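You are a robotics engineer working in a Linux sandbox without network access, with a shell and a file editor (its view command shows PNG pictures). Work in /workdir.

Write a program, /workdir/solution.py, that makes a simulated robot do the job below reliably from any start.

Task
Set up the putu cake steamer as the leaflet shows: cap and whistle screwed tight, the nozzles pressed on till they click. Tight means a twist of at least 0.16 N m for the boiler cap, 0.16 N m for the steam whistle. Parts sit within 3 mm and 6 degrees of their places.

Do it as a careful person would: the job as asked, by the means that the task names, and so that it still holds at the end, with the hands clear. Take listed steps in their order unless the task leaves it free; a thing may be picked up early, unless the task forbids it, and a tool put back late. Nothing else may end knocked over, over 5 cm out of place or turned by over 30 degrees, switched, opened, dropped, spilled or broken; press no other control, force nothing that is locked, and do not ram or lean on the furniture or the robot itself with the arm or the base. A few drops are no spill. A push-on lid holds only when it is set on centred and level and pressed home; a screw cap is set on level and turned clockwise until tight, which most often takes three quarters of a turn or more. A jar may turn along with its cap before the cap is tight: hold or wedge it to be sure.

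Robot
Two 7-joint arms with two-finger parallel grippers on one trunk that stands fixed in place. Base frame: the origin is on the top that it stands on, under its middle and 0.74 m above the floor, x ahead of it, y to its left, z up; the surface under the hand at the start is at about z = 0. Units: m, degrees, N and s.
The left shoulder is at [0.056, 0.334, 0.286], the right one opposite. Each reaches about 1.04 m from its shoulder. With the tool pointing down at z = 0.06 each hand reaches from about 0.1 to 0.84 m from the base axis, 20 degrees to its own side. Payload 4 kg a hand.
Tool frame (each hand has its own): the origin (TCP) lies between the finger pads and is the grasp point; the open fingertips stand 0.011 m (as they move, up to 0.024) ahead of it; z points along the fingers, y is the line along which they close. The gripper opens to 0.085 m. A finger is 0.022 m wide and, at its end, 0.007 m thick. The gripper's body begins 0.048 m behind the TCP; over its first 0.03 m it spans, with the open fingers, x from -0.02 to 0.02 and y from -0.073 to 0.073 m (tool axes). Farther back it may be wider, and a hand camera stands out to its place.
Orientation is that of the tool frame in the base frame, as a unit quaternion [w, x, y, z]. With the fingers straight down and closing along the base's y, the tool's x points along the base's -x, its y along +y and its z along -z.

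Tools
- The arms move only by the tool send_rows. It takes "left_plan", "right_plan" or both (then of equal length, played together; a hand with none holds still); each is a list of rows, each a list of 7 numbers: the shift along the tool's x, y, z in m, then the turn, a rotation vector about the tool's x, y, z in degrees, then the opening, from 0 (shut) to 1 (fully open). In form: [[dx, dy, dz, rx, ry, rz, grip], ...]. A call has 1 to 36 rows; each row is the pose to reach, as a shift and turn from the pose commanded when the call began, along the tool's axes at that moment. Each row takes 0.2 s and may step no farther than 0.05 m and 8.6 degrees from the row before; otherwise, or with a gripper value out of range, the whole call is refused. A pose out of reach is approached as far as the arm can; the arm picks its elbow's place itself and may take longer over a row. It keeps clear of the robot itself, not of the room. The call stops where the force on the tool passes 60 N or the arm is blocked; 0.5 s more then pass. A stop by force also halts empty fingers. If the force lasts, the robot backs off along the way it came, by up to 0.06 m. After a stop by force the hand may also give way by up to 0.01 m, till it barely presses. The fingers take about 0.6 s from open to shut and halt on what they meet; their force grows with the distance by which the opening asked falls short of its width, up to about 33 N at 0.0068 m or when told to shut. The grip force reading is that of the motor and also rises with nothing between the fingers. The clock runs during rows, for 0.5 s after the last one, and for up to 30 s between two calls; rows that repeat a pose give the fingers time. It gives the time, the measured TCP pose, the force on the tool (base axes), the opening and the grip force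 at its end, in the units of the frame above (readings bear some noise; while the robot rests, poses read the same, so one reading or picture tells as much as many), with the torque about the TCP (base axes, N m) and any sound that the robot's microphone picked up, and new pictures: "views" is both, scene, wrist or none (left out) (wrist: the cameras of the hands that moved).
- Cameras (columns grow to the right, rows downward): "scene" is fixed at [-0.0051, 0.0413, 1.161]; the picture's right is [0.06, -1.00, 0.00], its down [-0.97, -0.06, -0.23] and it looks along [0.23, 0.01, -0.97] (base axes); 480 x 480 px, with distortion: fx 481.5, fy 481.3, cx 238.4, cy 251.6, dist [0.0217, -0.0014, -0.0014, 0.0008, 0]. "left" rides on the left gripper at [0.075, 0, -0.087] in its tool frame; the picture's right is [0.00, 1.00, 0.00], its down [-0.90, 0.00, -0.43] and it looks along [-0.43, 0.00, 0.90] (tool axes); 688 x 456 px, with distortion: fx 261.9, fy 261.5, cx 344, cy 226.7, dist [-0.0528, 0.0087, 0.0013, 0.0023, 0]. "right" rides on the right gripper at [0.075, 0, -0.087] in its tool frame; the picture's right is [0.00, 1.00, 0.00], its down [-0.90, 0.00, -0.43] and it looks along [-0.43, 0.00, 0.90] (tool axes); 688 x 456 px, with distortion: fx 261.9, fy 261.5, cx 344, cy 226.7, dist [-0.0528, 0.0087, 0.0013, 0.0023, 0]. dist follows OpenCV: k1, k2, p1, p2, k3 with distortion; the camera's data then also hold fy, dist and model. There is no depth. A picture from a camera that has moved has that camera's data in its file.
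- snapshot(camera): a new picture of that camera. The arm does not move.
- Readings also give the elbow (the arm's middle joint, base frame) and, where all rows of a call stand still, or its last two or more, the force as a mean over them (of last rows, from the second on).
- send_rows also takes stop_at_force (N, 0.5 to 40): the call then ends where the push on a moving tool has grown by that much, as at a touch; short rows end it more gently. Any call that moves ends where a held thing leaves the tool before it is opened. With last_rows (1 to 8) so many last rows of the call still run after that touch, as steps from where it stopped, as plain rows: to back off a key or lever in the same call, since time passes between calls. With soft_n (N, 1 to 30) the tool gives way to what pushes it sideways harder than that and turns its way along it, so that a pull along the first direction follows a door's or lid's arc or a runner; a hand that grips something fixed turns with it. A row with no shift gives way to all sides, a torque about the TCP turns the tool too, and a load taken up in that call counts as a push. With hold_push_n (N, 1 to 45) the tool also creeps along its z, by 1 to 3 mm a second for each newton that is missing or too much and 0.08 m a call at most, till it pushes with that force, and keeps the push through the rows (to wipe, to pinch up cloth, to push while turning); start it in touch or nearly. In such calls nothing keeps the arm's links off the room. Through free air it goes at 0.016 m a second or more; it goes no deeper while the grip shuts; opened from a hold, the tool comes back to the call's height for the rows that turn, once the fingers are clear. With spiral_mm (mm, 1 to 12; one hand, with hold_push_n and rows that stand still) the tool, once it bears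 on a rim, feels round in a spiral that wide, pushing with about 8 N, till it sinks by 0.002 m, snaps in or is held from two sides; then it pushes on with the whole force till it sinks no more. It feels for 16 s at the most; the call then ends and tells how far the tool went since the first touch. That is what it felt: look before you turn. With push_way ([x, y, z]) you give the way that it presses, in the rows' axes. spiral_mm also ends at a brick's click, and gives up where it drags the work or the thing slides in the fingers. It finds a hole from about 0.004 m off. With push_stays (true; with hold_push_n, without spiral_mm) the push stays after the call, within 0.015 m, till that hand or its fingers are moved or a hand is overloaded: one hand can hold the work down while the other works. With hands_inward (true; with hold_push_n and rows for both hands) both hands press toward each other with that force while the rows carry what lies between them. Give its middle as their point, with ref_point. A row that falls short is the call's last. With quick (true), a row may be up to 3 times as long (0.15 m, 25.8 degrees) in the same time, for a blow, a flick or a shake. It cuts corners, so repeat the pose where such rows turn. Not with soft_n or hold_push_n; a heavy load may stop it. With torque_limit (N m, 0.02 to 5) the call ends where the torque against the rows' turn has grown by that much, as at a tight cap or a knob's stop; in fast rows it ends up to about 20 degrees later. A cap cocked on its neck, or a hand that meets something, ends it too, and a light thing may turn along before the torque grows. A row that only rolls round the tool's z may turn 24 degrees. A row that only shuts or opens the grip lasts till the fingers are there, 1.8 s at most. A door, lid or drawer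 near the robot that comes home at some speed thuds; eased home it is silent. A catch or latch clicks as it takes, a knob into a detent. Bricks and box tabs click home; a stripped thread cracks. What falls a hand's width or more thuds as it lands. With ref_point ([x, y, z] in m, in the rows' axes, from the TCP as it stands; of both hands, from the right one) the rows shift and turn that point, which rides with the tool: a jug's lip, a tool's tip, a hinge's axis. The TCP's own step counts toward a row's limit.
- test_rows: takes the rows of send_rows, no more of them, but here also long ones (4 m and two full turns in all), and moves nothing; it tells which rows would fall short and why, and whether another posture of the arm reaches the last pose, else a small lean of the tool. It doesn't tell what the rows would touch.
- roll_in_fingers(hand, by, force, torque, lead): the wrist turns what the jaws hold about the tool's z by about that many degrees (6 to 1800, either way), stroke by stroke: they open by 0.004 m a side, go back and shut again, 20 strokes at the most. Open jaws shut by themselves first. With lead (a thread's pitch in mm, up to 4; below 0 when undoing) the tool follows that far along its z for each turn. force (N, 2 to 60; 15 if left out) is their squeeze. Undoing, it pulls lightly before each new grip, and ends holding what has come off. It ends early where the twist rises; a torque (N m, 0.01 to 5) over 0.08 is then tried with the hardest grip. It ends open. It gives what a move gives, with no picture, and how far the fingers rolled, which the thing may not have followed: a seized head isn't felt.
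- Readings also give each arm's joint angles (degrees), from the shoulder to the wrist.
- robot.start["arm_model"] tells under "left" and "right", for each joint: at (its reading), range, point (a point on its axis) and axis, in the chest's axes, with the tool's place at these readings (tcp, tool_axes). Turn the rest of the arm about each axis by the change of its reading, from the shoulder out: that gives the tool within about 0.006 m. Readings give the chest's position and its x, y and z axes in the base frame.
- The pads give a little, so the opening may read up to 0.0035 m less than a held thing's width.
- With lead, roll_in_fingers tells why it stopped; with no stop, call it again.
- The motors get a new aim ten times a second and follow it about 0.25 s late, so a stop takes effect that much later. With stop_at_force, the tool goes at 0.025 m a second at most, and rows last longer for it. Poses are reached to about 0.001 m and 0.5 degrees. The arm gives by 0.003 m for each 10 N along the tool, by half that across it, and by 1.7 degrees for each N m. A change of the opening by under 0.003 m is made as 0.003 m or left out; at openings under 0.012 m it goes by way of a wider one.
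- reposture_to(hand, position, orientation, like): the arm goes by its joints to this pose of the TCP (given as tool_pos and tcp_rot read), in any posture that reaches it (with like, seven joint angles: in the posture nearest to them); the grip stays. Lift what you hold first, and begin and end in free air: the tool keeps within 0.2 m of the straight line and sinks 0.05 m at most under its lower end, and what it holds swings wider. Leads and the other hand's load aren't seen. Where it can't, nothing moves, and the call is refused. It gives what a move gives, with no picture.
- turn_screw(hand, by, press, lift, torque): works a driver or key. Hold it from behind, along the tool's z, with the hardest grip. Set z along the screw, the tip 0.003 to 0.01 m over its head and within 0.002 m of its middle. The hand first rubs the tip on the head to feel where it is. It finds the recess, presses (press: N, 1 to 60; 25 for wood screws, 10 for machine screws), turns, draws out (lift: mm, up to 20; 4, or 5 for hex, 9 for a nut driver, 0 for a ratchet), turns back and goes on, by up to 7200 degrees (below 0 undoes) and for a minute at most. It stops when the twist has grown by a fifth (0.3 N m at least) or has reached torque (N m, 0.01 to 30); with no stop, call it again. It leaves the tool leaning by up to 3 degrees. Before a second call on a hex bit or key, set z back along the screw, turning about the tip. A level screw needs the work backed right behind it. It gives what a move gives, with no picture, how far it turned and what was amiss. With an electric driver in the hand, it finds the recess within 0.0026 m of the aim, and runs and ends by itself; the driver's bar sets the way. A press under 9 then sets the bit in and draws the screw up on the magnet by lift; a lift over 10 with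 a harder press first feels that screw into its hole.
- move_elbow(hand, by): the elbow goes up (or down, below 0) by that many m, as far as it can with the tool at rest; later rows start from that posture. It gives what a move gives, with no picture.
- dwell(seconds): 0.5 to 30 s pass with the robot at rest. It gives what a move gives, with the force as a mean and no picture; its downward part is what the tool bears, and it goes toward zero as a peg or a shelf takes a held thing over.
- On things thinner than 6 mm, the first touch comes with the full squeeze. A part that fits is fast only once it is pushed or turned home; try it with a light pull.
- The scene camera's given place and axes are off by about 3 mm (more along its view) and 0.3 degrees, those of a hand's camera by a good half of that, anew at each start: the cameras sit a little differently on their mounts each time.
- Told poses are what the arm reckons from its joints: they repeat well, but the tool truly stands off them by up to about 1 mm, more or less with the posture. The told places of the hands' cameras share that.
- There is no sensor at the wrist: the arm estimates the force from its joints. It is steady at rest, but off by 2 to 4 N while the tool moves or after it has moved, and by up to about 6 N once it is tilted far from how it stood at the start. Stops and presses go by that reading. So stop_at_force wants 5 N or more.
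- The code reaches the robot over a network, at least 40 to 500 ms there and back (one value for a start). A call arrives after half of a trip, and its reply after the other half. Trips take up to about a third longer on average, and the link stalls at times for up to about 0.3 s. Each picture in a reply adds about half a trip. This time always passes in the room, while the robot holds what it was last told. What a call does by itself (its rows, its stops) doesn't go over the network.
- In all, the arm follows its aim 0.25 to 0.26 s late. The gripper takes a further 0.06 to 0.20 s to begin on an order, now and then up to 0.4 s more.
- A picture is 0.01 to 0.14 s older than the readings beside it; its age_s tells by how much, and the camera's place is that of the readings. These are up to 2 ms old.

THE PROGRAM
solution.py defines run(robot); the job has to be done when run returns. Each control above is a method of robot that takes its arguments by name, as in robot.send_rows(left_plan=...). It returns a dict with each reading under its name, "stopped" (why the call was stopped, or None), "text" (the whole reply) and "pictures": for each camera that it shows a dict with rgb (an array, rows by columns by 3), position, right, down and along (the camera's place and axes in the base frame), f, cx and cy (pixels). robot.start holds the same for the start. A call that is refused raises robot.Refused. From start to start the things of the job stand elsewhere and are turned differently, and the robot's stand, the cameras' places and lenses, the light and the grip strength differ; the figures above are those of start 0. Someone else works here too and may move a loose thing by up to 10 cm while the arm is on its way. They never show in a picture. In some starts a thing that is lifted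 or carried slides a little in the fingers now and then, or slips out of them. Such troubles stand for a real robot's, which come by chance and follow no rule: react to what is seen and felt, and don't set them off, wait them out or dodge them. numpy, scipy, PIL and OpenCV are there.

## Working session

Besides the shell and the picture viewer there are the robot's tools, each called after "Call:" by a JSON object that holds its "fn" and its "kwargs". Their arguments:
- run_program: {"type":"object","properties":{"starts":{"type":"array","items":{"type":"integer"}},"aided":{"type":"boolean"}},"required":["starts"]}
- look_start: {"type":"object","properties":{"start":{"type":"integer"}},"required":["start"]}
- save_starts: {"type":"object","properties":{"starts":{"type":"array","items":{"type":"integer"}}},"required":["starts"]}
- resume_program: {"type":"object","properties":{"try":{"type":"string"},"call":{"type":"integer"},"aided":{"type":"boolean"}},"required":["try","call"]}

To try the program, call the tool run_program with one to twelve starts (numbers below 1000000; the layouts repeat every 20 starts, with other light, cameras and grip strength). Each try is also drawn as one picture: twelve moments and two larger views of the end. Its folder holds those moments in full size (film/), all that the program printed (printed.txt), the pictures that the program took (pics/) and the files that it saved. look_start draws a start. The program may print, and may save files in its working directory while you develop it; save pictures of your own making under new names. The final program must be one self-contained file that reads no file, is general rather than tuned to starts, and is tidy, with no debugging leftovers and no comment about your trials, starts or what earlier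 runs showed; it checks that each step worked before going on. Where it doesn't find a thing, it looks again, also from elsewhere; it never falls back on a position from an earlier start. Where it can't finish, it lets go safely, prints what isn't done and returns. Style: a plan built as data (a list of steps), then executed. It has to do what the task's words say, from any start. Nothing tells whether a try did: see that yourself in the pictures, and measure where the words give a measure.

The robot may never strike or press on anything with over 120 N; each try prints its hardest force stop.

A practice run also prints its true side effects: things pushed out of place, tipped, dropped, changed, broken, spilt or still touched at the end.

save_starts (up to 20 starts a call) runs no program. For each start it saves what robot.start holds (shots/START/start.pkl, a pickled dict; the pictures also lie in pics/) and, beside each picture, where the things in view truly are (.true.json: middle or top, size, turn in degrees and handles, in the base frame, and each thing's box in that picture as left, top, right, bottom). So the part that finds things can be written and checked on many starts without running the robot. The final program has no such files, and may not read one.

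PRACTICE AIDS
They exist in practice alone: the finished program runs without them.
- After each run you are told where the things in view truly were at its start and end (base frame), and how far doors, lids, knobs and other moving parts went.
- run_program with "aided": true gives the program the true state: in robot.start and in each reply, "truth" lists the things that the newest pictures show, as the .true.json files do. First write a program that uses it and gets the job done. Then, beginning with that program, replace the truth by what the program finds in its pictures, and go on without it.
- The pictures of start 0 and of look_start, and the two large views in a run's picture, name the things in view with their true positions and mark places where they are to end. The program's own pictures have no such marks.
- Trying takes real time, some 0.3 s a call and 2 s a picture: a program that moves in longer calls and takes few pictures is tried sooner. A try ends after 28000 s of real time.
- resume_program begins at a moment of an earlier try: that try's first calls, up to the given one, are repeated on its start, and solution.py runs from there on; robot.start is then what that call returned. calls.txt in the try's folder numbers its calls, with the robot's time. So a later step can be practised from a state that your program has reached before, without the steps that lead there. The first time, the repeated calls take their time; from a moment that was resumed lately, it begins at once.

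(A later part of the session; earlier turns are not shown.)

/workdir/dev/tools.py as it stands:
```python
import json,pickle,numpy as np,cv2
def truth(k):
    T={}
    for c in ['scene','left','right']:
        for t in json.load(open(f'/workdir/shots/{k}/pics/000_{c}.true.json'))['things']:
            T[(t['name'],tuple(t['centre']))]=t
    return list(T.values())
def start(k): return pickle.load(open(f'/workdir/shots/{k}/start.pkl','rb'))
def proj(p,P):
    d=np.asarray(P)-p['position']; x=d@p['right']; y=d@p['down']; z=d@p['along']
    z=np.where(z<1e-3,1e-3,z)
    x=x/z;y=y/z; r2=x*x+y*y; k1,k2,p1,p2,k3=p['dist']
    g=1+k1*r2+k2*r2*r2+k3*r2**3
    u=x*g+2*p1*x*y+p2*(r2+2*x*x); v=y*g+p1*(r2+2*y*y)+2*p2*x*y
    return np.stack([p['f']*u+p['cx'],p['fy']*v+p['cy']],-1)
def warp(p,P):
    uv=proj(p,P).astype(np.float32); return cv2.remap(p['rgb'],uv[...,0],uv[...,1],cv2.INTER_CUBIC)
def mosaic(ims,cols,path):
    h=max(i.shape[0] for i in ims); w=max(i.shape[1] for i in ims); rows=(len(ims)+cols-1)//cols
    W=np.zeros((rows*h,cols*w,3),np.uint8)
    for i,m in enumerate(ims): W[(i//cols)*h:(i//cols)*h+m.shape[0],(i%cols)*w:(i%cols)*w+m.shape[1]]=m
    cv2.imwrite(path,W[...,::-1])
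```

Call:
{"fn": "run_program", "kwargs": {"starts": [0], "aided": true}}

```text
start 0: the program ran to its end; ended at 69 s after 34 calls; force stops 0; side effects: none; picture: runs/003_start0/film.png
truly, at the start (base frame, m): steamer boiler middle [0.27, 0.039, 0.068], turned 96.0 degrees; sieve disc middle [0.106, -0.226, 0.006], turned 60.0 degrees; green bamboo tube middle [0.373, -0.16, 0.042], turned -9.0 degrees; sieve disc middle [0.221, -0.279, 0.01], turned -135.0 degrees; yellow bamboo tube middle [0.303, -0.18, 0.042], turned 23.0 degrees; sieve disc middle [0.284, -0.268, 0.01], turned -177.0 degrees; green bamboo tube middle [0.362, -0.298, 0.042], turned 113.0 degrees; sieve disc middle [0.24, -0.369, 0.01], turned -180.0 degrees; yellow bamboo tube middle [0.298, -0.361, 0.042], turned -174.0 degrees; boiler cap middle [0.412, 0.382, 0.012], turned 109.0 degrees; steam whistle middle [0.379, 0.307, 0.016], turned -112.0 degrees; steam nozzle middle [0.24, 0.44, 0.022], turned 180.0 degrees; steam nozzle middle [0.314, 0.404, 0.022], turned 81.0 degrees; steam nozzle middle [0.24, 0.306, 0.022], turned -180.0 degrees; steam nozzle middle [0.31, 0.239, 0.022], turned -180.0 degrees; steamer leaflet middle [0.596, 0.339, 0.133], turned -88.0 degrees
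truly, at the end (base frame, m): steamer boiler middle [0.27, 0.039, 0.068], turned 96.0 degrees; sieve disc middle [0.106, -0.226, 0.006], turned 60.0 degrees; green bamboo tube middle [0.373, -0.16, 0.042], turned -9.0 degrees; sieve disc middle [0.221, -0.279, 0.01], turned -135.0 degrees; yellow bamboo tube middle [0.303, -0.18, 0.042], turned 23.0 degrees; sieve disc middle [0.284, -0.268, 0.01], turned -177.0 degrees; green bamboo tube middle [0.362, -0.298, 0.042], turned 113.0 degrees; sieve disc middle [0.24, -0.369, 0.01], turned -180.0 degrees; yellow bamboo tube middle [0.298, -0.361, 0.042], turned -174.0 degrees; boiler cap middle [0.412, 0.382, 0.012], turned 109.0 degrees; steam whistle middle [0.379, 0.307, 0.016], turned -112.0 degrees; steam nozzle middle [0.24, 0.44, 0.022], turned 180.0 degrees; steam nozzle middle [0.314, 0.404, 0.022], turned 81.0 degrees; steam nozzle middle [0.24, 0.306, 0.022], turned -180.0 degrees; steam nozzle middle [0.31, 0.239, 0.022], turned -180.0 degrees; white tray middle [0.315, 0.34, 0.007], turned -90.0 degrees
he arm reaches the last pose)
## disc 75 35 0 {'stopped': None, 'every row is in reach': ''}
every row is in reach
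## disc 75 35 180 {'stopped': None, 'right hand would fall short': 'row 1 (row 1: joint 5, 7 at its end (1 is at the shoulder); short by 0.046 m and 24.0 degrees; another posture of the arm reaches the last pose)'}
right hand would fall short: row 1 (row 1: joint 5, 7 at its end (1 is at the shoulder); short by 0.046 m and 24.0 degrees; another posture of the arm reaches the last pose)
## disc 75 45 0 {'stopped': None, 'every row is in reach': ''}
every row is in reach
## disc 75 45 180 {'stopped': None, 'right hand would fall short': 'row 1 (row 1: joint 5, 7 at its end (1 is at the shoulder); short by 0.046 m and 24.0 degrees; another posture of the arm reaches the last pose)'}
right hand would fall short: row 1 (row 1: joint 5, 7 at its end (1 is at the shoulder); short by 0.046 m and 24.0 degrees; another posture of the arm reaches the last pose)
left -> [0.3501 0.3002 0.2002] err [ 0.   0.  -0.1] [0. 0. 0.] F [1.9, -0.8, -0.2] gap 0.0644 None [2.8, 6.2, -3.1, 122.1, 0.4, 51.8, 153.7]
## grip {'stopped': None, 'time': 60.8, "left joints allow a turn about the tool's z of": [20.0, -330.0]}
left joints allow a turn about the tool's z of: [20.0, -330.0]
left -> [0.3501 0.3002 0.2001] err [0. 0. 0.] [0. 0. 0.] F [1.9, -0.9, -0.2] gap 0.0472 None [2.8, 6.2, -3.1, 122.1, 0.4, 51.7, 153.7]
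## grip {'stopped': None, 'time': 62.9, "left joints allow a turn about the tool's z of": [20.0, -330.0]}
left joints allow a turn about the tool's z of: [20.0, -330.0]
left -> [0.3501 0.3002 0.2001] err [0. 0. 0.] [0. 0. 0.] F [1.9, -0.7, -0.1] gap 0.0292 None [2.8, 6.2, -3.1, 122.1, 0.4, 51.7, 153.7]
## grip {'stopped': None, 'time': 65.0, "left joints allow a turn about the tool's z of": [20.0, -330.0]}
left joints allow a turn about the tool's z of: [20.0, -330.0]
left -> [0.3501 0.3002 0.2001] err [0. 0. 0.] [0. 0. 0.] F [1.8, -0.7, -0.1] gap 0.0173 None [2.8, 6.2, -3.1, 122.1, 0.4, 51.7, 153.7]
## grip {'stopped': None, 'time': 66.8, "left joints allow a turn about the tool's z of": [20.0, -330.0]}
left joints allow a turn about the tool's z of: [20.0, -330.0]
left -> [0.3501 0.3002 0.2001] err [0. 0. 0.] [0. 0. 0.] F [1.9, -0.9, 0.0] gap 0.0 None [2.8, 6.2, -3.1, 122.1, 0.4, 51.7, 153.7]
## grip {'stopped': None, 'time': 68.7, "left joints allow a turn about the tool's z of": [20.0, -330.0]}
left joints allow a turn about the tool's z of: [20.0, -330.0]
```

```bash
cd /workdir; cat runs/003*/printed.txt | cut -c1-420
```

```text
## t1 {'stopped': None, 'every row is in reach': ''}
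every row is in reach
## t2 {'stopped': None, 'left hand would fall short': 'row 1 (row 1: joint 4 at its end (1 is at the shoulder); short by 0.044 m and 0.0 degrees; no clear posture reaches the last pose from here; it does with the tool turned by [-11.0, 11.0, 0.0] degrees about the base axes)'}
left hand would fall short: row 1 (row 1: joint 4 at its end (1 is at the shoulder); short by 0.044 m and 0.0 degrees; no clear posture reaches the last pose from here; it does with the tool turned by [-11.0, 11.0, 0.0] degrees about the base axes)
rep left [ 7.700e+00  8.700e+00 -6.000e-01  1.082e+02  1.000e-01  6.310e+01
  1.417e+02] [5.8, 8.8, -2.8, 108.2, 0.7, 63.0, 141.3] [ 0.4  0.1 -0.5] [-0.08 -0.14  0.2 ] 5.1 [1.2, 1.3, 0.8]
## rep {'stopped': None, 'time': 5.1}

rep left [ 31.7   8.7  27.2 109.   -4.5  63.3 147.2] [31.7, 8.6, 26.9, 109.0, -4.2, 63.3, 147.0] [-0.6 -0.3  0.3] [-0.08 -0.14  0.09] 2.4000000000000004 [0.3, 0.8, -0.7]
## rep {'stopped': None, 'time': 7.5}

rep left [  3.5   6.2  -2.3 122.1   0.3  51.7  -6. ] [4.2, 6.0, -1.5, 122.2, 0.2, 51.6, -5.5] [0.1 0.4 0.1] [-0.    0.11  0.23] 8.899999999999999 [1.9, -0.7, -1.4]
## rep {'stopped': None, 'time': 16.4}

rep left [   3.6    6.2   -2.3  122.1    0.3   51.7 -166.1] [7.5, 6.1, 1.8, 122.3, 0.0, 51.6, -165.4] [-0.1  0.1 -0.5] [-0.23  0.04  0.28] 9.100000000000001 [2.1, 1.0, -0.8]
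## rep {'stopped': None, 'time': 25.5}

rep left [  3.5   6.2  -2.3 122.1   0.3  51.7 154. ] [2.8, 6.2, -3.1, 122.0, 0.4, 51.8, 153.8] [0.2 0.2 0.2] [-0.   -0.   -0.17] 17.200000000000003 [2.2, -0.8, -0.2]
## rep {'stopped': None, 'time': 42.7}

rep right [ 22.3  23.7 -29.1 107.7   8.7  76.6 259.4] [83.2, 28.0, 55.8, 109.8, 164.7, -79.2, 115.4] [-0.1 -0.5  0.3] [-0.11 -0.26  0.14] 10.599999999999994 [3.2, 0.6, 1.5]
## rep {'stopped': None, 'time': 53.3}

## disc 30 35 0 {'stopped': None, 'every row is in reach': ''}
every row is in reach
## disc 30 35 180 {'stopped': None, 'every row is in reach': ''}
every row is in reach
## disc 30 45 0 {'stopped': None, 'every row is in reach': ''}
every row is in reach
## disc 30 45 180 {'stopped': None, 'every row is in reach': ''}
every row is in reach
## disc 45 35 0 {'stopped': None, 'every row is in reach': ''}
every row is in reach
## disc 45 35 180 {'stopped': None, 'right hand would fall short': 'row 1 (row 1: joint 5, 7 at its end (1 is at the shoulder); short by 0.003 m and 2.0 degrees; another posture of the arm reaches the last pose)'}
right hand would fall short: row 1 (row 1: joint 5, 7 at its end (1 is at the shoulder); short by 0.003 m and 2.0 degrees; another posture of the arm reaches the last pose)
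## disc 45 45 0 {'stopped': None, 'every row is in reach': ''}
every row is in reach
## disc 45 45 180 {'stopped': None, 'right hand would fall short': 'row 1 (row 1: joint 5, 7 at its end (1 is at the shoulder); short by 0.007 m and 3.0 degrees; another posture of the arm reaches the last pose)'}
right hand would fall short: row 1 (row 1: joint 5, 7 at its end (1 is at the shoulder); short by 0.007 m and 3.0 degrees; another posture of the arm reaches the last pose)
## disc 60 35 0 {'stopped': None, 'every row is in reach': ''}
every row is in reach
## disc 60 35 180 {'stopped': None, 'right hand would fall short': 'row 1 (row 1: joint 5, 7 at its end (1 is at the shoulder); short by 0.026 m and 12.0 degrees; another posture of the arm reaches the last pose)'}
right hand would fall short: row 1 (row 1: joint 5, 7 at its end (1 is at the shoulder); short by 0.026 m and 12.0 degrees; another posture of the arm reaches the last pose)
## disc 60 45 0 {'stopped': None, 'every row is in reach': ''}
every row is in reach
## disc 60 45 180 {'stopped': None, 'right hand would fall short': 'row 1 (row 1: joint 5, 7 at its end (1 is at the shoulder); short by 0.028 m and 13.0 degrees; another posture of the arm reaches the last pose)'}
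right hand would fall short: row 1 (row 1: joint 5, 7 at its end (1 is at the shoulder); short by 0.028 m and 13.0 degrees; another posture of the arm reaches the last pose)
## disc 75 35 0 {'stopped': None, 'every row is in reach': ''}
every row is in reach
## disc 75 35 180 {'stopped': None, 'right hand would fall short': 'row 1 (row 1: joint 5, 7 at its end (1 is at the shoulder); short by 0.046 m and 24.0 degrees; another posture of the arm reaches the last pose)'}
right hand would fall short: row 1 (row 1: joint 5, 7 at its end (1 is at the shoulder); short by 0.046 m and 24.0 degrees; another posture of the arm reaches the last pose)
## disc 75 45 0 {'stopped': None, 'every row is in reach': ''}
every row is in reach
## disc 75 45 180 {'stopped': None, 'right hand would fall short': 'row 1 (row 1: joint 5, 7 at its end (1 is at the shoulder); short by 0.046 m and 24.0 degrees; another posture of the arm reaches the last pose)'}
right hand would fall short: row 1 (row 1: joint 5, 7 at its end (1 is at the shoulder); short by 0.046 m and 24.0 degrees; another posture of the arm reaches the last pose)
left -> [0.3501 0.3002 0.2002] err [ 0.   0.  -0.1] [0. 0. 0.] F [1.9, -0.8, -0.2] gap 0.0644 None [2.8, 6.2, -3.1, 122.1, 0.4, 51.8, 153.7]
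## grip {'stopped': None, 'time': 60.8, "left joints allow a turn about the tool's z of": [20.0, -330.0]}
left joints allow a turn about the tool's z of: [20.0, -330.0]
left -> [0.3501 0.3002 0.2001] err [0. 0. 0.] [0. 0. 0.] F [1.9, -0.9, -0.2] gap 0.0472 None [2.8, 6.2, -3.1, 122.1, 0.4, 51.7, 153.7]
## grip {'stopped': None, 'time': 62.9, "left joints allow a turn about the tool's z of": [20.0, -330.0]}
left joints allow a turn about the tool's z of: [20.0, -330.0]
left -> [0.3501 0.3002 0.2001] err [0. 0. 0.] [0. 0. 0.] F [1.9, -0.7, -0.1] gap 0.0292 None [2.8, 6.2, -3.1, 122.1, 0.4, 51.7, 153.7]
## grip {'stopped': None, 'time': 65.0, "left joints allow a turn about the tool's z of": [20.0, -330.0]}
left joints allow a turn about the tool's z of: [20.0, -330.0]
left -> [0.3501 0.3002 0.2001] err [0. 0. 0.] [0. 0. 0.] F [1.8, -0.7, -0.1] gap 0.0173 None [2.8, 6.2, -3.1, 122.1, 0.4, 51.7, 153.7]
## grip {'stopped': None, 'time': 66.8, "left joints allow a turn about the tool's z of": [20.0, -330.0]}
left joints allow a turn about the tool's z of: [20.0, -330.0]
left -> [0.3501 0.3002 0.2001] err [0. 0. 0.] [0. 0. 0.] F [1.9, -0.9, 0.0] gap 0.0 None [2.8, 6.2, -3.1, 122.1, 0.4, 51.7, 153.7]
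## grip {'stopped': None, 'time': 68.7, "left joints allow a turn about the tool's z of": [20.0, -330.0]}
left joints allow a turn about the tool's z of: [20.0, -330.0]
```

```bash
cd /workdir; cat > dev/m1_geo.py <<'E'
"""Sets up the putu cake steamer in the order of its leaflet.

The job is a list of steps (PLAN). Every part is a solid of revolution: it is found in the hand
cameras' pictures, fitted by its edges, taken, measured again in the fingers, put in its place by
feel and then checked. All lengths are in metres and all angles in degrees unless named otherwise.
"""
from dataclasses import dataclass, field

import cv2
import numpy as np
from scipy import ndimage, optimize
from scipy.spatial.transform import Rotation

HANDS = ("left", "right")
UP = np.array([0.0, 0.0, 1.0])
FINGERS_DOWN = np.diag([-1.0, 1.0, -1.0])


class StepFailed(Exception):
    """An action did not have the result that it should have."""


# ---------------------------------------------------------------- geometry

def unit(v):
    return v / np.maximum(np.linalg.norm(v, axis=-1, keepdims=True), 1e-12)


def turn(axis, degrees):
    return Rotation.from_rotvec(np.asarray(axis, float) * degrees, degrees=True).as_matrix()


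def turn_between(a, b):
    """The shortest turn that takes direction a to direction b."""
    normal = np.cross(a, b)
    if np.linalg.norm(normal) < 1e-9:
        normal = square_to(a)[0]
    return turn(unit(normal), angle_between(a, b))


def angle_between(a, b):
    return float(np.degrees(np.arccos(np.clip(np.dot(unit(a), unit(b)), -1, 1))))


def square_to(axis):
    """Two unit vectors square to the axis and to each other."""
    first = unit(np.cross(axis, [1.0, 0, 0] if abs(axis[0]) < 0.8 else [0, 1.0, 0]))
    return first, np.cross(axis, first)


def tool_frame(yaw, lean=0.0):
    """The tool's axes, fingers down; a positive lean lifts the side that carries the camera."""
    return turn(UP, yaw) @ turn([0, 1, 0], lean) @ FINGERS_DOWN


def from_quaternion(q):
    return Rotation.from_quat([*q[1:], q[0]]).as_matrix()


def to_quaternion(frame):
    x, y, z, w = Rotation.from_matrix(frame).as_quat()
    return [float(w), float(x), float(y), float(z)]


def wrap(radians):
    return (radians + np.pi) % (2 * np.pi) - np.pi

E
cat > dev/m4_arm.py <<'E'

# ---------------------------------------------------------------- the arms' kinematics and bulk

FULL_GAP = 0.085
PAD_LENGTH, PAD_HALF_WIDTH, PAD_THICKNESS = 0.0375, 0.011, 0.007
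CAMERA_IN_TOOL = np.array([0.075, 0.0, -0.087])
# Balls that cover the upright arm: (joints before it, height over the shoulder, sideways, radius).
ARM_BALLS = np.array(
    [(0, z, 0, 0.05) for z in (-0.26, -0.21, -0.16)]
    + [(1, -0.09, 0, 0.055), (1, 0, -0.03, 0.055), (1, 0, 0.03, 0.055)]
    + [(2, z, 0, 0.06) for z in (0.08, 0.14, 0.2)] + [(3, z, 0, 0.06) for z in (0.27, 0.34)]
    + [(3, 0.42, -0.03, 0.055), (3, 0.42, 0.03, 0.055)]
    + [(4, z, 0, 0.052) for z in (0.5, 0.56, 0.62)] + [(5, 0.68, 0, 0.048)]
    + [(5, 0.735, -0.02, 0.045), (5, 0.735, 0.02, 0.045), (6, 0.79, 0, 0.046), (6, 0.84, 0, 0.042)])
COLUMN_BALLS = 6


def fingertip(gap):
    """How far the fingertips stand ahead of the TCP at this opening."""
    link = 0.05715
    return 0.024 - link * (0.9954 - np.sqrt(1 - (gap / 2 / link - 0.096) ** 2))


def hand_balls(gap):
    """Balls (x, y, z, radius) in the tool frame that cover the gripper and its cameras."""
    tip, balls = fingertip(gap), []
    for side in (-1, 1):
        pad = side * (gap / 2 + 0.0035)
        balls += [(x, pad, tip - back, 0.0036) for x in (-0.0075, 0, 0.0075)
                  for back in (0.0036, 0.011, 0.019)]
        balls += [(x, pad + side * 0.006, tip - back, 0.009) for x in (-0.004, 0.004)
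                  for back in (0.026, 0.036)]
        knuckle = np.array([pad + side * 0.014, tip - 0.048])
        for y, z in np.linspace(knuckle, [side * (0.05 + 0.06 * gap), -0.085], 3):
            balls += [(x, y, z, 0.014) for x in (-0.007, 0.007)]
    balls += [(0, y, -0.068, 0.021) for y in (-0.02, 0, 0.02)]
    balls += [(0, 0, -0.105, 0.042), (0, 0, -0.14, 0.044), (0, 0, -0.175, 0.042)]
    balls += [(0.08, 0, -0.098, 0.028), (0.055, 0, -0.115, 0.022)]
    balls += [(0.055, y, -0.158, 0.028) for y in (-0.028, 0, 0.028)]
    return np.array(balls)


def axis_turns(axis, radians):
    k = np.cross(np.eye(3), axis)
    return np.eye(3) + np.sin(radians)[:, None, None] * k + (1 - np.cos(radians))[:, None, None] * (k @ k)


class Kinematics:
    """A 7-joint arm; joint angles are in radians, in arrays with one posture to a row."""

    def __init__(self, model, chest):
        self.points = np.array(model["point"]) + chest
        self.axes = unit(np.array(model["axis"]))
        self.tcp, self.tool = np.array(model["tcp"]) + chest, np.array(model["tool_axes"]).T
        self.limits = np.radians(model["range"]).T
        upright = self.forward(-np.radians([model["at"]]))
        self.tcp, self.tool, self.points, self.axes = (a[0] for a in upright[:4])
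        self.shoulder = np.array([*self.points[0, :2], self.points[1, 2]])
        self.sense = np.sign(self.axes[:, 1] + self.axes[:, 2])
        self.upper, self.fore = np.diff(self.points[[1, 3, 5], 2])
        self.wrist_to_tcp = self.tcp[2] - self.points[5, 2]

    def forward(self, q):
        """TCP, tool axes, the joints' points and axes, and the centres of the arm's balls."""
        frame, shift = np.tile(np.eye(3), (len(q), 1, 1)), np.zeros((len(q), 3))
        frames, shifts = [frame], [shift]
        for point, axis, angle in zip(self.points, self.axes, q.T):
            step = axis_turns(axis, angle)
            shift = shift + np.einsum("nij,nj->ni", frame, point - step @ point)
            frame = frame @ step
            frames.append(frame)
            shifts.append(shift)
        frames, shifts = np.stack(frames, 1), np.stack(shifts, 1)
        link = ARM_BALLS[:, 0].astype(int)
        rest = np.array([*self.points[0, :2], self.points[1, 2]]) + ARM_BALLS[:, [0, 2, 1]] * [0, 1, 1]
        return (frame @ self.tcp + shift, frame @ self.tool,
                np.einsum("nkij,kj->nki", frames[:, :7], self.points) + shifts[:, :7],
                np.einsum("nkij,kj->nki", frames[:, :7], self.axes),
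                np.einsum("nkij,kj->nki", frames[:, link], rest) + shifts[:, link])

    def follow(self, q, position, frame, rounds=4):
        """The postures nearest to q that reach the poses, and which of them do so within range."""
        q = q.copy()
        for _ in range(rounds):
            at, axes, points, joint_axes, _ = self.forward(q)
            miss = np.hstack([position - at, Rotation.from_matrix(frame @ axes.transpose(0, 2, 1)).as_rotvec()])
            jac = np.concatenate([np.cross(joint_axes, at[:, None] - points), joint_axes], 2)
            step = (jac @ np.linalg.solve(jac.transpose(0, 2, 1) @ jac + 1e-5 * np.eye(6), miss[..., None]))[..., 0]
            q += step / np.maximum(1, np.abs(step).max(1, keepdims=True) / 0.3)
        return q, (np.linalg.norm(miss[:, :3], axis=1) < 0.002) & self.in_range(q)

    def in_range(self, q):
        spare = np.radians([6, 6, 6, 2.5, 6, 4, 6])
        return ((q > self.limits[0] + spare) & (q < self.limits[1] - spare)).all(1) & (q[:, 3] > 0.35)

    def postures(self, position, frame, swings=(0, -20, 20, -45, 45)):
        """Elbow-up postures that reach the pose, for several swings of the elbow."""
        reach = position - frame[:, 2] * self.wrist_to_tcp - self.shoulder
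        bend = (reach @ reach - self.upper ** 2 - self.fore ** 2) / (2 * self.upper * self.fore)
        if not -0.82 < bend < 0.95:
            return np.empty((0, 7))
        q4, q3 = np.arccos(bend), np.radians(swings)
        ahead, aside = self.fore * np.sin(q4) * np.cos(q3), self.fore * np.sin(q4) * np.sin(q3)
        out = np.sqrt(np.maximum(reach[:2] @ reach[:2] - aside ** 2, 1e-6))
        q2 = np.arctan2(out, reach[2]) - np.arctan2(ahead, self.upper + self.fore * bend)
        q1 = np.arctan2(reach[1], reach[0]) - np.arctan2(aside, out)
        forearm = Rotation.from_euler("ZYZ", np.c_[q1, q2, q3]).as_matrix() @ turn([0, 1, 0], np.degrees(q4))
        w = forearm.transpose(0, 2, 1) @ frame @ self.tool.T
        q5, q6 = np.arctan2(w[:, 1, 2], w[:, 0, 2]), np.arccos(np.clip(w[:, 2, 2], -1, 1))
        q7 = np.arctan2(w[:, 2, 1], -w[:, 2, 0])
        arm = np.c_[q1, q2, q3, np.full_like(q1, q4)]
        q = np.vstack([np.c_[arm, q5, q6, q7], np.c_[arm, q5 + np.pi, -q6, q7 + np.pi]])
        q, good = self.follow(wrap(q * self.sense), position, frame)
        return q[good & (np.abs(q[:, 4]) < np.radians(110))]

E
cat > /tmp/k.py <<'E'
import sys,time; sys.path.insert(0,'/workdir/dev')
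from tools import *
exec(open('/workdir/dev/m1_geo.py').read()); exec(open('/workdir/dev/m4_arm.py').read())
np.set_printoptions(precision=1,suppress=True,linewidth=200)
s=start(0)
K={h:Kinematics(s['arm_model'][h],np.array(s['chest position'])) for h in('left','right')}
t=time.time()
for h,p,y,l in [('left',[0.35,0.3,0.03],20,0),('right',[0.106,-0.226,0.03],66,32),('right',[0.04,-0.24,0.03],100,35),('right',[0.11,-0.41,0.03],-58,35),('right',[0.35,0.05,0.15],0,0),('right',[0.35,0.05,0.15],30,0),('left',[0.35,0.05,0.15],0,0)]:
    print(h,p); print(np.degrees(K[h].postures(np.array(p),tool_frame(y,l))))
print(time.time()-t)
E
python3 /tmp/k.py
```

```text
left [0.35, 0.3, 0.03]
[[   5.6   31.3   -0.   135.3    0.1   13.4  154.3]
 [  -9.2   33.3  -19.8  134.7   38.9   17.2  114.9]
 [  20.9   32.1   20.2  135.9  -38.4   17.2 -166.4]
 [ -26.1   40.6  -44.1  134.1   64.1   30.2   89.1]
 [  38.8   38.    45.9  136.5  -62.3   29.9 -141. ]]
right [0.106, -0.226, 0.03]
[[  80.8   41.4   20.3  139.3  -19.    35.3 -156.6]
 [  51.2   42.6  -19.7  138.1   19.6   35.3  156.8]
 [  98.4   48.6   46.   139.9  -38.6   45.1 -130.3]
 [  34.6   51.1  -44.   137.5   40.5   45.1  130.3]]
right [0.04, -0.24, 0.03]
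[[ 115.6   43.3   20.3  140.8  -20.3   35.3 -155.6]
 [  86.    44.5  -19.7  139.6   19.4   34.9  155.7]
 [ 133.1   50.8   46.   141.4  -39.6   45.7 -128.9]
 [  69.4   53.3  -44.   139.    40.7   45.1  128.1]]
right [0.11, -0.41, 0.03]
[[ -43.3   43.3   20.3  140.4  -19.3   35.5 -155.8]
 [ -72.9   44.5  -19.7  139.2   20.    35.5  156. ]
 [ -25.7   50.8   46.   141.   -38.9   45.7 -128.9]
 [ -89.4   53.3  -44.   138.6   40.8   45.8  128.9]]
right [0.35, 0.05, 0.15]
[[ 52.5  31.9  -0.   93.7  -0.   54.3 127.5]
 [ 65.6  32.6  20.1  94.3 -13.   55.4 139. ]
 [ 39.7  33.8 -19.9  93.2  13.3  55.4 116. ]
 [ 80.9  37.4  45.5  94.9 -29.9  60.5 153.9]
 [ 25.6  39.9 -44.5  92.6  31.1  60.5 100.9]]
right [0.35, 0.05, 0.15]
[[ 52.5  31.9  -0.   93.7  -0.   54.3 157.5]
 [ 65.6  32.6  20.1  94.3 -13.   55.4 169. ]
 [ 39.7  33.8 -19.9  93.2  13.3  55.4 146. ]
 [ 25.6  39.9 -44.5  92.6  31.1  60.5 130.9]]
left [0.35, 0.05, 0.15]
[[ 43.8  23.9   0.  108.3  -0.   47.8 136.2]
 [ 29.3  25.5 -19.9 107.8  11.3  48.6 125.1]
 [ 58.6  24.3  20.1 108.9 -10.9  48.6 147.1]
 [ 13.   31.2 -44.3 107.2  27.1  52.6 109.8]
 [ 76.1  28.6  45.6 109.5 -25.5  52.5 162. ]]
0.016045331954956055
```

```bash
cd /workdir; cat > dev/ex3.py <<'E'
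import pickle
class X:
    def __init__(s,robot):
        s.r=robot; s.last=robot.start; s.grip={'left':1.,'right':1.}
        s.K={h:Kinematics(robot.start['arm_model'][h],np.array(robot.start['chest position'])) for h in HANDS}
    def pose(s,h): return np.array(s.last[h+'_tool_pos']),from_quaternion(s.last[h+'_tcp_rot'])
    def q(s,h): return np.radians(s.last[h+'_joint angles'])
    def rep(s,h,p,R,swings=(0,-20,20)):
        p=np.array(p,float); Q=s.K[h].postures(p,R,swings); q=Q[np.abs(Q-s.q(h)).max(1).argmin()]
        s.last=s.r.reposture_to(hand=h,position=list(map(float,p)),orientation=to_quaternion(R),like=list(map(float,np.degrees(q))))
        s.tell(h,p,R,'rep')
    def tell(s,h,p,R,tag):
        p1,R1=s.pose(h)
        extra=[l for l in s.last['text'].split('\n') if not l.startswith(('left','right','chest','time'))]
        s.log(tag,h,np.round(p,4),'err',np.round((p1-p)*1000,1),np.round(Rotation.from_matrix(R.T@R1).as_rotvec(degrees=True),2),'F',s.last[h+'_wrist_force'],'gap',s.last[h+'_finger_gap'],s.last[h+'_finger_force'],*extra)
    def log(s,*a):
        with open('log.txt','a') as f: print(s.last['time'],*a,file=f)
    def move(s,h,p,R=None,grip=None,step=0.03,n=None,hold=0,**kw):
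        p0,R0=s.pose(h); R=R0 if R is None else R; p=np.array(p,float)
        if grip is not None: s.grip[h]=grip
        d=R0.T@(p-p0); rv=Rotation.from_matrix(R0.T@R).as_rotvec(degrees=True)
        n=n or int(max(1,np.ceil(np.linalg.norm(d)/step),np.ceil(np.linalg.norm(rv)/6)))
        rows=[[*map(float,d*i/n),*map(float,rv*i/n),s.grip[h]] for i in range(1,n+1)]
        s.last=s.r.send_rows(**{h+'_plan':rows+rows[-1:]*hold},views='none',**kw); s.tell(h,p,R,'mov')
    def fingers(s,h,gap):
        s.grip[h]=gap/0.085; s.last=s.r.send_rows(**{h+'_plan':[[0,0,0,0,0,0,s.grip[h]]]},views='none'); s.tell(h,*s.pose(h),'grip')
    def snap(s,c,name):
        r=s.r.snapshot(camera=c); p=r['pictures'][c]
        pickle.dump({'pic':p,'truth':r.get('truth'),'state':{k:v for k,v in s.last.items() if k!='pictures'}},open(name+'.pkl','wb'))
        s.truth=r.get('truth')
        return p
    def pick(s,h,xy,ztip,width,yaw,lean):
        R=tool_frame(yaw,lean); a=np.radians(lean)
        corner=R@np.array([-0.008 if lean>0 else 0,0,fingertip(width)])
        p=np.array([*xy,ztip+0.003*np.sin(a)])-corner
        s.fingers(h,min(0.085,width+0.02)); s.rep(h,p+UP*0.1,R); s.move(h,p+UP*0.01,R); s.move(h,p,R); s.move(h,p,R); s.fingers(h,0); s.move(h,p+UP*0.1,R)
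        return p,R
    def drop(s,h,p,R,width):
        s.rep(h,p+UP*0.1,R); s.move(h,p+UP*0.01,R); s.move(h,p,R); s.fingers(h,min(0.085,width+0.02)); s.move(h,p+UP*0.1,R)
E
cat > dev/ex3b.py <<'E'
def run(robot):
    x=X(robot)
    def present(h,name,ahead):
        o='right' if h=='left' else 'left'; sg=1 if h=='left' else -1
        x.snap(h,name+'_own')
        R=tool_frame(-90*sg,0); c=np.array([0.36,0.04*sg,0.33])
        x.rep(h,c+UP*ahead,R)
        Ro=tool_frame(90*sg,-62)
        cam=c+np.array([0,-0.125*sg,0.0])
        x.rep(o,cam-Ro@CAMERA_IN_TOOL+np.array([0,-0.06*sg,0]),Ro,(0,-20,20,-45,45,-70,70))
        x.snap(o,name+'_far')
        R2=turn([1,0,0],-50*sg)@R
        x.move(h,c-R2[:,2]*ahead,R2); x.snap(o,name+'_under')
        x.rep(h,[0.36,0.25*sg,0.3],tool_frame(-30*sg,0))
        x.rep(o,[0.36,-0.25*sg,0.3],tool_frame(30*sg,0))
    x.rep('right',[0.36,-0.25,0.3],tool_frame(30,0))
    for name,h,xy,zt,w,yaw,lean,ah in [('cap','left',(0.412,0.382),0.009,0.043,-15,0,0.02),('noz','left',(0.24,0.306),0.014,0.047,-30,20,0.02),('whi','left',(0.379,0.307),0.007,0.016,68,0,0.02),('disc','right',(0.221,-0.279),0.0055,0.03,40,20,0.02)]:
        p,R=x.pick(h,xy,zt,w,yaw,lean)
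        x.move(h,p+UP*0.25,R)
        present(h,name,ah)
        x.rep(h,p+UP*0.25,R)
        x.drop(h,p,R,w)
        x.move(h,p+UP*0.25,R)
    x.rep('left',[0.36,0.3,0.3],tool_frame(-30,0))
    x.fingers('right',0.085)
    for i,(p,yaw,lean) in enumerate([([0.30,0.10,0.175],0,0),([0.30,-0.02,0.175],0,0),([0.23,0.10,0.18],0,0),([0.23,-0.02,0.18],0,0),([0.26,0.0,0.19],90,-35),([0.33,0.0,0.17],100,-35),([0.32,0.04,0.19],170,-35)]):
        x.rep('right',p,tool_frame(yaw,lean),(0,-20,20,-45,45)); x.snap('right',f'boil{i}')
E
cat dev/m1_geo.py dev/m4_arm.py dev/ex3.py dev/ex3b.py > solution.py
cat > /tmp/k.py <<'E'
import sys,time; sys.path.insert(0,'/workdir/dev')
from tools import *
exec(open('/workdir/solution.py').read())
np.set_printoptions(precision=1,suppress=True,linewidth=200)
s=start(0)
K={h:Kinematics(s['arm_model'][h],np.array(s['chest position'])) for h in('left','right')}
for sg,o in((1,'right'),(-1,'left')):
    c=np.array([0.36,0.04*sg,0.33]);Ro=tool_frame(90*sg,-62);cam=c+np.array([0,-0.125*sg,0.0])
    p=cam-Ro@CAMERA_IN_TOOL+np.array([0,-0.06*sg,0]); print(p*1000,Ro[:,2]); print(np.degrees(K[o].postures(p,Ro,(0,-20,20,-45,45,-70,70))))
    print(np.degrees(K['left' if sg>0 else 'right'].postures(c,tool_frame(-90*sg,0))))
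for p,yaw,lean in [([0.30,0.10,0.175],0,0),([0.30,-0.02,0.175],0,0),([0.23,0.10,0.18],0,0),([0.23,-0.02,0.18],0,0),([0.26,0.0,0.19],90,-35),([0.33,0.0,0.17],100,-35),([0.32,0.04,0.19],170,-35)]:
    print(len(K['right'].postures(np.array(p),tool_frame(yaw,lean))))
E
python3 /tmp/k.py
```

```text
[360.  -33.  355.4] [ 0.   0.9 -0.5]
[[  4.4   8.1   0.1 121.8 -70.2  69.4 -54.8]
 [ 22.1   8.   20.1 122.3 -71.3  72.6 -53.6]
 [-13.2   9.2 -19.9 121.2 -68.6  66.  -56.1]
 [ 43.7   9.4  45.2 122.9 -72.6  77.4 -52. ]
 [-34.   12.4 -44.7 120.7 -65.4  60.2 -58.8]
 [ 63.1  15.   71.4 123.3 -74.8  86.8 -49.4]
 [-49.9  20.3 -68.1 120.3 -58.1  49.9 -65.2]
 [  4.4   8.2   0.1 121.6 109.8 -69.4 125.1]
 [ 22.2   8.   20.1 122.2 108.7 -72.6 126.2]
 [ 43.7   9.4  45.2 122.8 107.4 -77.4 127.8]
 [ 63.1  15.   71.4 123.2 105.2 -86.8 130.5]]
[[  43.9   14.8    0.1   84.9   -0.    80.3 -133.9]
 [  29.2   16.1  -19.9   84.4    5.5   80.5 -139.3]
 [  58.9   14.9   20.    85.5   -5.1   80.5 -128.6]
 [  12.7   20.1  -44.7   83.8   14.1   81.9 -147.6]
 [  76.7   17.3   45.2   86.1  -12.3   81.7 -121. ]]
[360.   33.  355.4] [ 0.  -0.9 -0.5]
[[  4.4   8.2   0.1 121.8 -70.2  69.4 -54.8]
 [-13.2   9.2 -19.9 121.2 -68.6  66.  -56.1]
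 [ 22.1   8.   20.1 122.3 -71.3  72.5 -53.6]
 [-34.   12.5 -44.7 120.7 -65.3  60.2 -58.8]
 [ 43.7   9.4  45.2 122.9 -72.6  77.3 -52. ]
 [-49.9  20.3 -68.  120.3 -58.1  49.9 -65.2]
 [ 63.1  15.   71.4 123.4 -74.8  86.8 -49.4]
 [  4.4   8.2   0.1 121.7 109.8 -69.4 125.1]
 [ 22.1   8.1  20.1 122.2 108.7 -72.6 126.3]
 [ 43.7   9.4  45.2 122.8 107.4 -77.4 127.9]
 [ 63.1  15.1  71.4 123.2 105.2 -86.9 130.5]]
[[  43.9   14.8    0.    84.9   -0.    80.3 -133.8]
 [  58.9   14.9   20.    85.5   -5.1   80.5 -128.6]
 [  29.2   16.1  -19.9   84.4    5.5   80.5 -139.3]
 [  76.7   17.3   45.2   86.1  -12.3   81.7 -121. ]
 [  12.7   20.1  -44.7   83.8   14.1   81.9 -147.6]]
5
5
5
5
6
5
5
```

Call:
{"fn": "run_program", "kwargs": {"starts": [0], "aided": true}}

```text
start 0: the program ran to its end; ended at 327 s after 109 calls; force stops 0; side effects: none; picture: runs/004_start0/film.png
truly, at the start (base frame, m): steamer boiler middle [0.27, 0.039, 0.068], turned 96.0 degrees; sieve disc middle [0.106, -0.226, 0.006], turned 60.0 degrees; green bamboo tube middle [0.373, -0.16, 0.042], turned -9.0 degrees; sieve disc middle [0.221, -0.279, 0.01], turned -135.0 degrees; yellow bamboo tube middle [0.303, -0.18, 0.042], turned 23.0 degrees; sieve disc middle [0.284, -0.268, 0.01], turned -177.0 degrees; green bamboo tube middle [0.362, -0.298, 0.042], turned 113.0 degrees; sieve disc middle [0.24, -0.369, 0.01], turned -180.0 degrees; yellow bamboo tube middle [0.298, -0.361, 0.042], turned -174.0 degrees; boiler cap middle [0.412, 0.382, 0.012], turned 109.0 degrees; steam whistle middle [0.379, 0.307, 0.016], turned -112.0 degrees; steam nozzle middle [0.24, 0.44, 0.022], turned 180.0 degrees; steam nozzle middle [0.314, 0.404, 0.022], turned 81.0 degrees; steam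 nozzle middle [0.24, 0.306, 0.022], turned -180.0 degrees; steam nozzle middle [0.31, 0.239, 0.022], turned -180.0 degrees; steamer leaflet middle [0.596, 0.339, 0.133], turned -88.0 degrees
truly, at the end (base frame, m): steamer boiler middle [0.27, 0.039, 0.068], turned 96.0 degrees; sieve disc middle [0.106, -0.226, 0.006], turned 60.0 degrees; green bamboo tube middle [0.373, -0.16, 0.042], turned -9.0 degrees; sieve disc middle [0.221, -0.279, 0.01], turned -134.0 degrees; yellow bamboo tube middle [0.303, -0.18, 0.042], turned 23.0 degrees; sieve disc middle [0.284, -0.268, 0.01], turned -177.0 degrees; green bamboo tube middle [0.362, -0.298, 0.042], turned 113.0 degrees; sieve disc middle [0.24, -0.369, 0.01], turned -180.0 degrees; yellow bamboo tube middle [0.298, -0.361, 0.042], turned -174.0 degrees; boiler cap middle [0.412, 0.382, 0.012], turned 109.0 degrees; steam whistle middle [0.379, 0.307, 0.015], turned -171.0 degrees; steam nozzle middle [0.24, 0.44, 0.022], turned 180.0 degrees; steam nozzle middle [0.314, 0.404, 0.022], turned 81.0 degrees; steam nozzle middle [0.24, 0.306, 0.022], turned -179.0 degrees; steam nozzle middle [0.31, 0.239, 0.022], turned 180.0 degrees; white tray middle [0.315, 0.34, 0.007], turned -90.0 degrees
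```

```bash
cd /workdir; cat runs/004*/log.txt | cut -c1-260 | sed -n '1,45p'
```

```text
16.0 rep right [ 0.36 -0.25  0.3 ] err [ 0.1 -0.5  0.4] [ 0.22  0.06 -0.16] F [2.9, -1.2, 1.3] gap 0.0851 0.1
17.2 grip left [0.4526 0.3005 0.3242] err [0. 0. 0.] [0. 0. 0.] F [-0.2, -0.1, 0.0] gap 0.0632 0.0
33.0 rep left [0.412 0.382 0.131] err [-0.2 -0.1  0.1] [ 0.07 -0.36  0.17] F [-0.2, 0.0, -0.1] gap 0.0632 0.1
34.7 mov left [0.412 0.382 0.041] err [-1.1  1.  -0.1] [-0.17  0.48 -0.3 ] F [1.0, -0.4, -0.5] gap 0.0632 0.1
35.8 mov left [0.412 0.382 0.031] err [ 0.8 -0.6  0.1] [ 0.1  -0.13  0.29] F [0.9, -0.6, 1.2] gap 0.0632 0.1
36.9 mov left [0.412 0.382 0.031] err [-0.2 -0.6  0.3] [ 0.1  -0.13 -0.18] F [0.3, -0.8, 0.8] gap 0.0632 0.1
38.9 grip left [0.412  0.3819 0.0304] err [0. 0. 0.] [0. 0. 0.] F [-0.1, 0.8, -0.7] gap 0.0428 32.3
40.7 mov left [0.412 0.382 0.131] err [0.  0.  0.7] [-0.21  0.14  0.17] F [-0.5, 0.3, -2.5] gap 0.0428 32.8
42.6 mov left [0.412 0.382 0.281] err [0.  0.2 1. ] [ 0.08 -0.24 -0.18] F [1.2, 0.4, -1.7] gap 0.0428 32.8
45.8 rep left [0.36 0.04 0.35] err [-0.4 -0.6 -0.7] [ 0.16  0.   -0.16] F [2.1, 0.5, 0.4] gap 0.0428 32.7
51.8 rep right [ 0.36   -0.033   0.3554] err [-0.4  0.6  0.2] [-0.    0.02 -0.  ] F [1.7, -1.3, 2.8] gap 0.0851 0.0
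55.1 mov left [0.36   0.0553 0.3429] err [0.1 0.6 0.5] [ 0.18 -0.2   0.  ] F [1.0, 3.9, -2.6] gap 0.0428 32.8
61.7 rep left [0.36 0.25 0.3 ] err [0.  0.2 0. ] [-0.17 -0.19  0.16] F [0.3, 0.2, -1.0] gap 0.0428 32.9
67.8 rep right [ 0.36 -0.25  0.3 ] err [-0.4  0.3 -0.1] [-0.05 -0.25 -0.27] F [2.9, 2.2, 1.0] gap 0.0851 0.1
69.5 rep left [0.412 0.382 0.281] err [-0.2  0.2 -0.1] [0.14 0.21 0.06] F [-1.3, -0.6, -0.8] gap 0.0428 32.9
72.0 rep left [0.412 0.382 0.131] err [-0.2  0.   0.1] [-0.14 -0.21 -0.05] F [1.1, 0.6, 1.8] gap 0.0428 32.8
73.7 mov left [0.412 0.382 0.041] err [ 0.1 -0.2 -0.9] [0.03 0.23 0.06] F [0.9, -0.7, 0.3] gap 0.0428 32.2
74.8 mov left [0.412 0.382 0.031] err [-0.3  0.   1.1] [0.03 0.23 0.06] F [0.0, -1.1, -0.1] gap 0.0428 32.5
76.0 grip left [0.4118 0.382  0.032 ] err [0. 0. 0.] [0. 0. 0.] F [-0.1, -1.1, 0.3] gap 0.0628 0.2
77.7 mov left [0.412 0.382 0.131] err [-0.6  0.4  0. ] [-0.01 -0.11  0.06] F [0.4, 0.2, -1.2] gap 0.0628 0.2
79.8 mov left [0.412 0.382 0.281] err [0.1 0.1 0.2] [-0.01 -0.11  0.06] F [-1.2, 0.6, -2.3] gap 0.0628 0.0
81.1 grip left [0.4122 0.3822 0.281 ] err [0. 0. 0.] [0. 0. 0.] F [-1.1, 0.6, -2.3] gap 0.0668 0.0
83.5 rep left [0.2398 0.3061 0.1378] err [-0.4 -0.   0.4] [ 0.07  0.14 -0.22] F [1.8, -0.3, 0.2] gap 0.0668 0.1
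85.1 mov left [0.2398 0.3061 0.0478] err [ 0.2  0.3 -0.9] [-0.13  0.18  0.25] F [1.3, 2.0, 1.3] gap 0.0668 0.1
86.2 mov left [0.2398 0.3061 0.0378] err [-0.2  0.1  0.6] [ 0.04  0.03 -0.23] F [2.2, 0.4, 1.4] gap 0.0668 0.0
87.3 mov left [0.2398 0.3061 0.0378] err [ 0.3 -0.4 -0.5] [-0.07 -0.08  0.23] F [2.1, 0.1, 3.1] gap 0.0668 0.1
89.3 grip left [0.24   0.3056 0.0375] err [0. 0. 0.] [0. 0. 0.] F [1.1, -0.9, 0.5] gap 0.0464 33.1
91.1 mov left [0.2398 0.3061 0.1378] err [-0.  -0.3  0.2] [-0.15 -0.27 -0.26] F [1.3, 1.0, -1.9] gap 0.0464 32.9
93.0 mov left [0.2398 0.3061 0.2878] err [-0.   0.6  0.2] [-0.01  0.26  0.39] F [2.3, -0.6, -1.6] gap 0.0464 32.8
96.4 rep left [0.36 0.04 0.35] err [ 0.1 -0.5 -0.2] [ 0.24  0.08 -0.16] F [0.6, -0.1, -1.8] gap 0.0464 32.7
102.6 rep right [ 0.36   -0.033   0.3554] err [-0.2 -0.   0.1] [ 0.03 -0.01 -0.11] F [-0.8, -2.4, -0.1] gap 0.0851 0.1
106.0 mov left [0.36   0.0553 0.3429] err [0.2 0.1 0.3] [ 0.13 -0.09  0.47] F [2.9, 0.7, -2.3] gap 0.0464 32.7
112.6 rep left [0.36 0.25 0.3 ] err [ 0.3 -0.1  0.4] [0.06 0.22 0.02] F [-0.9, -1.0, -2.5] gap 0.0464 32.5
118.7 rep right [ 0.36 -0.25  0.3 ] err [ 0.3 -0.2  0.1] [-0.14  0.08 -0.02] F [2.2, 2.9, 1.3] gap 0.0851 0.0
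120.4 rep left [0.2398 0.3061 0.2878] err [-0.6  0.1 -0.1] [ 0.06 -0.11  0.14] F [2.4, -0.9, -1.6] gap 0.0464 32.8
123.2 rep left [0.2398 0.3061 0.1378] err [0.1 0.4 0.2] [-0.16 -0.05  0.1 ] F [1.8, -1.2, -0.9] gap 0.0464 32.6
124.9 mov left [0.2398 0.3061 0.0478] err [-0.5 -0.  -1. ] [ 0.42  0.05 -0.27] F [2.3, 1.1, 0.7] gap 0.0464 32.8
126.0 mov left [0.2398 0.3061 0.0378] err [-0.3 -0.4  1.1] [-0.18  0.31  0.1 ] F [1.3, 1.7, 1.0] gap 0.0464 33.0
127.5 grip left [0.2399 0.3054 0.0388] err [0. 0. 0.] [0. 0. 0.] F [1.1, 1.9, 1.8] gap 0.0671 0.1
129.2 mov left [0.2398 0.3061 0.1378] err [-0.1  0.5  0.3] [-0.19 -0.16  0.1 ] F [1.7, -0.1, -1.7] gap 0.0671 0.0
131.2 mov left [0.2398 0.3061 0.2878] err [-0.   0.3 -0. ] [ 0.03 -0.22  0.14] F [1.7, 1.3, 0.2] gap 0.0671 0.1
132.8 grip left [0.2398 0.3065 0.2874] err [0. 0. 0.] [0. 0. 0.] F [1.8, 0.8, 0.5] gap 0.0364 0.1
147.2 rep left [0.379  0.307  0.1312] err [-0.2 -0.3 -0.6] [0.   0.   0.17] F [0.4, 0.0, 0.1] gap 0.0364 0.1
148.7 mov left [0.379  0.307  0.0412] err [-0.1  0.6  0.1] [-0.06  0.1   0.02] F [1.6, -0.4, -1.5] gap 0.0364 0.2
149.9 mov left [0.379  0.307  0.0312] err [-0.1 -0.1 -0.2] [0.   0.   0.02] F [1.2, -1.6, -0.9] gap 0.0364 0.1
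```

```bash
cd /workdir/runs/004_start0; ls -l --time-style=full-iso solution.py log.txt cap_own.pkl film.png; grep -c . log.txt; grep -i "stop\|sound\|short" log.txt | head; cat > /tmp/v.py <<'E'
import sys; sys.path.insert(0,'/workdir/dev')
from tools import *
ims=[]
for v in ['own','far','under']:
  for n in ['cap','noz','whi','disc']:
    p=pickle.load(open(f'{n}_{v}.pkl','rb'))['pic']['rgb']
    if v=='own': c=p[190:370,254:434]
    else: c=p[160:300,274:414][::-1,::-1]
    ims.append(cv2.resize(c,(480,480),interpolation=cv2.INTER_CUBIC))
mosaic(ims,4,'/tmp/a.png')
mosaic([pickle.load(open(f'boil{i}.pkl','rb'))['pic']['rgb'] for i in (0,1,2,4,5,6)],3,'/tmp/b.png')
E
python3 /tmp/v.py
```

```text
-rw-r--r-- 1 agent agent  947829 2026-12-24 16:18:28.246198740 +0000 cap_own.pkl
-rw-r--r-- 1 agent agent 1225890 1970-01-01 00:00:00.000000000 +0000 film.png
-rw-r--r-- 1 agent agent    9860 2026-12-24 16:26:03.787452549 +0000 log.txt
-rw-r--r-- 1 agent agent   12588 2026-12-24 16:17:33.473951076 +0000 solution.py
90
```

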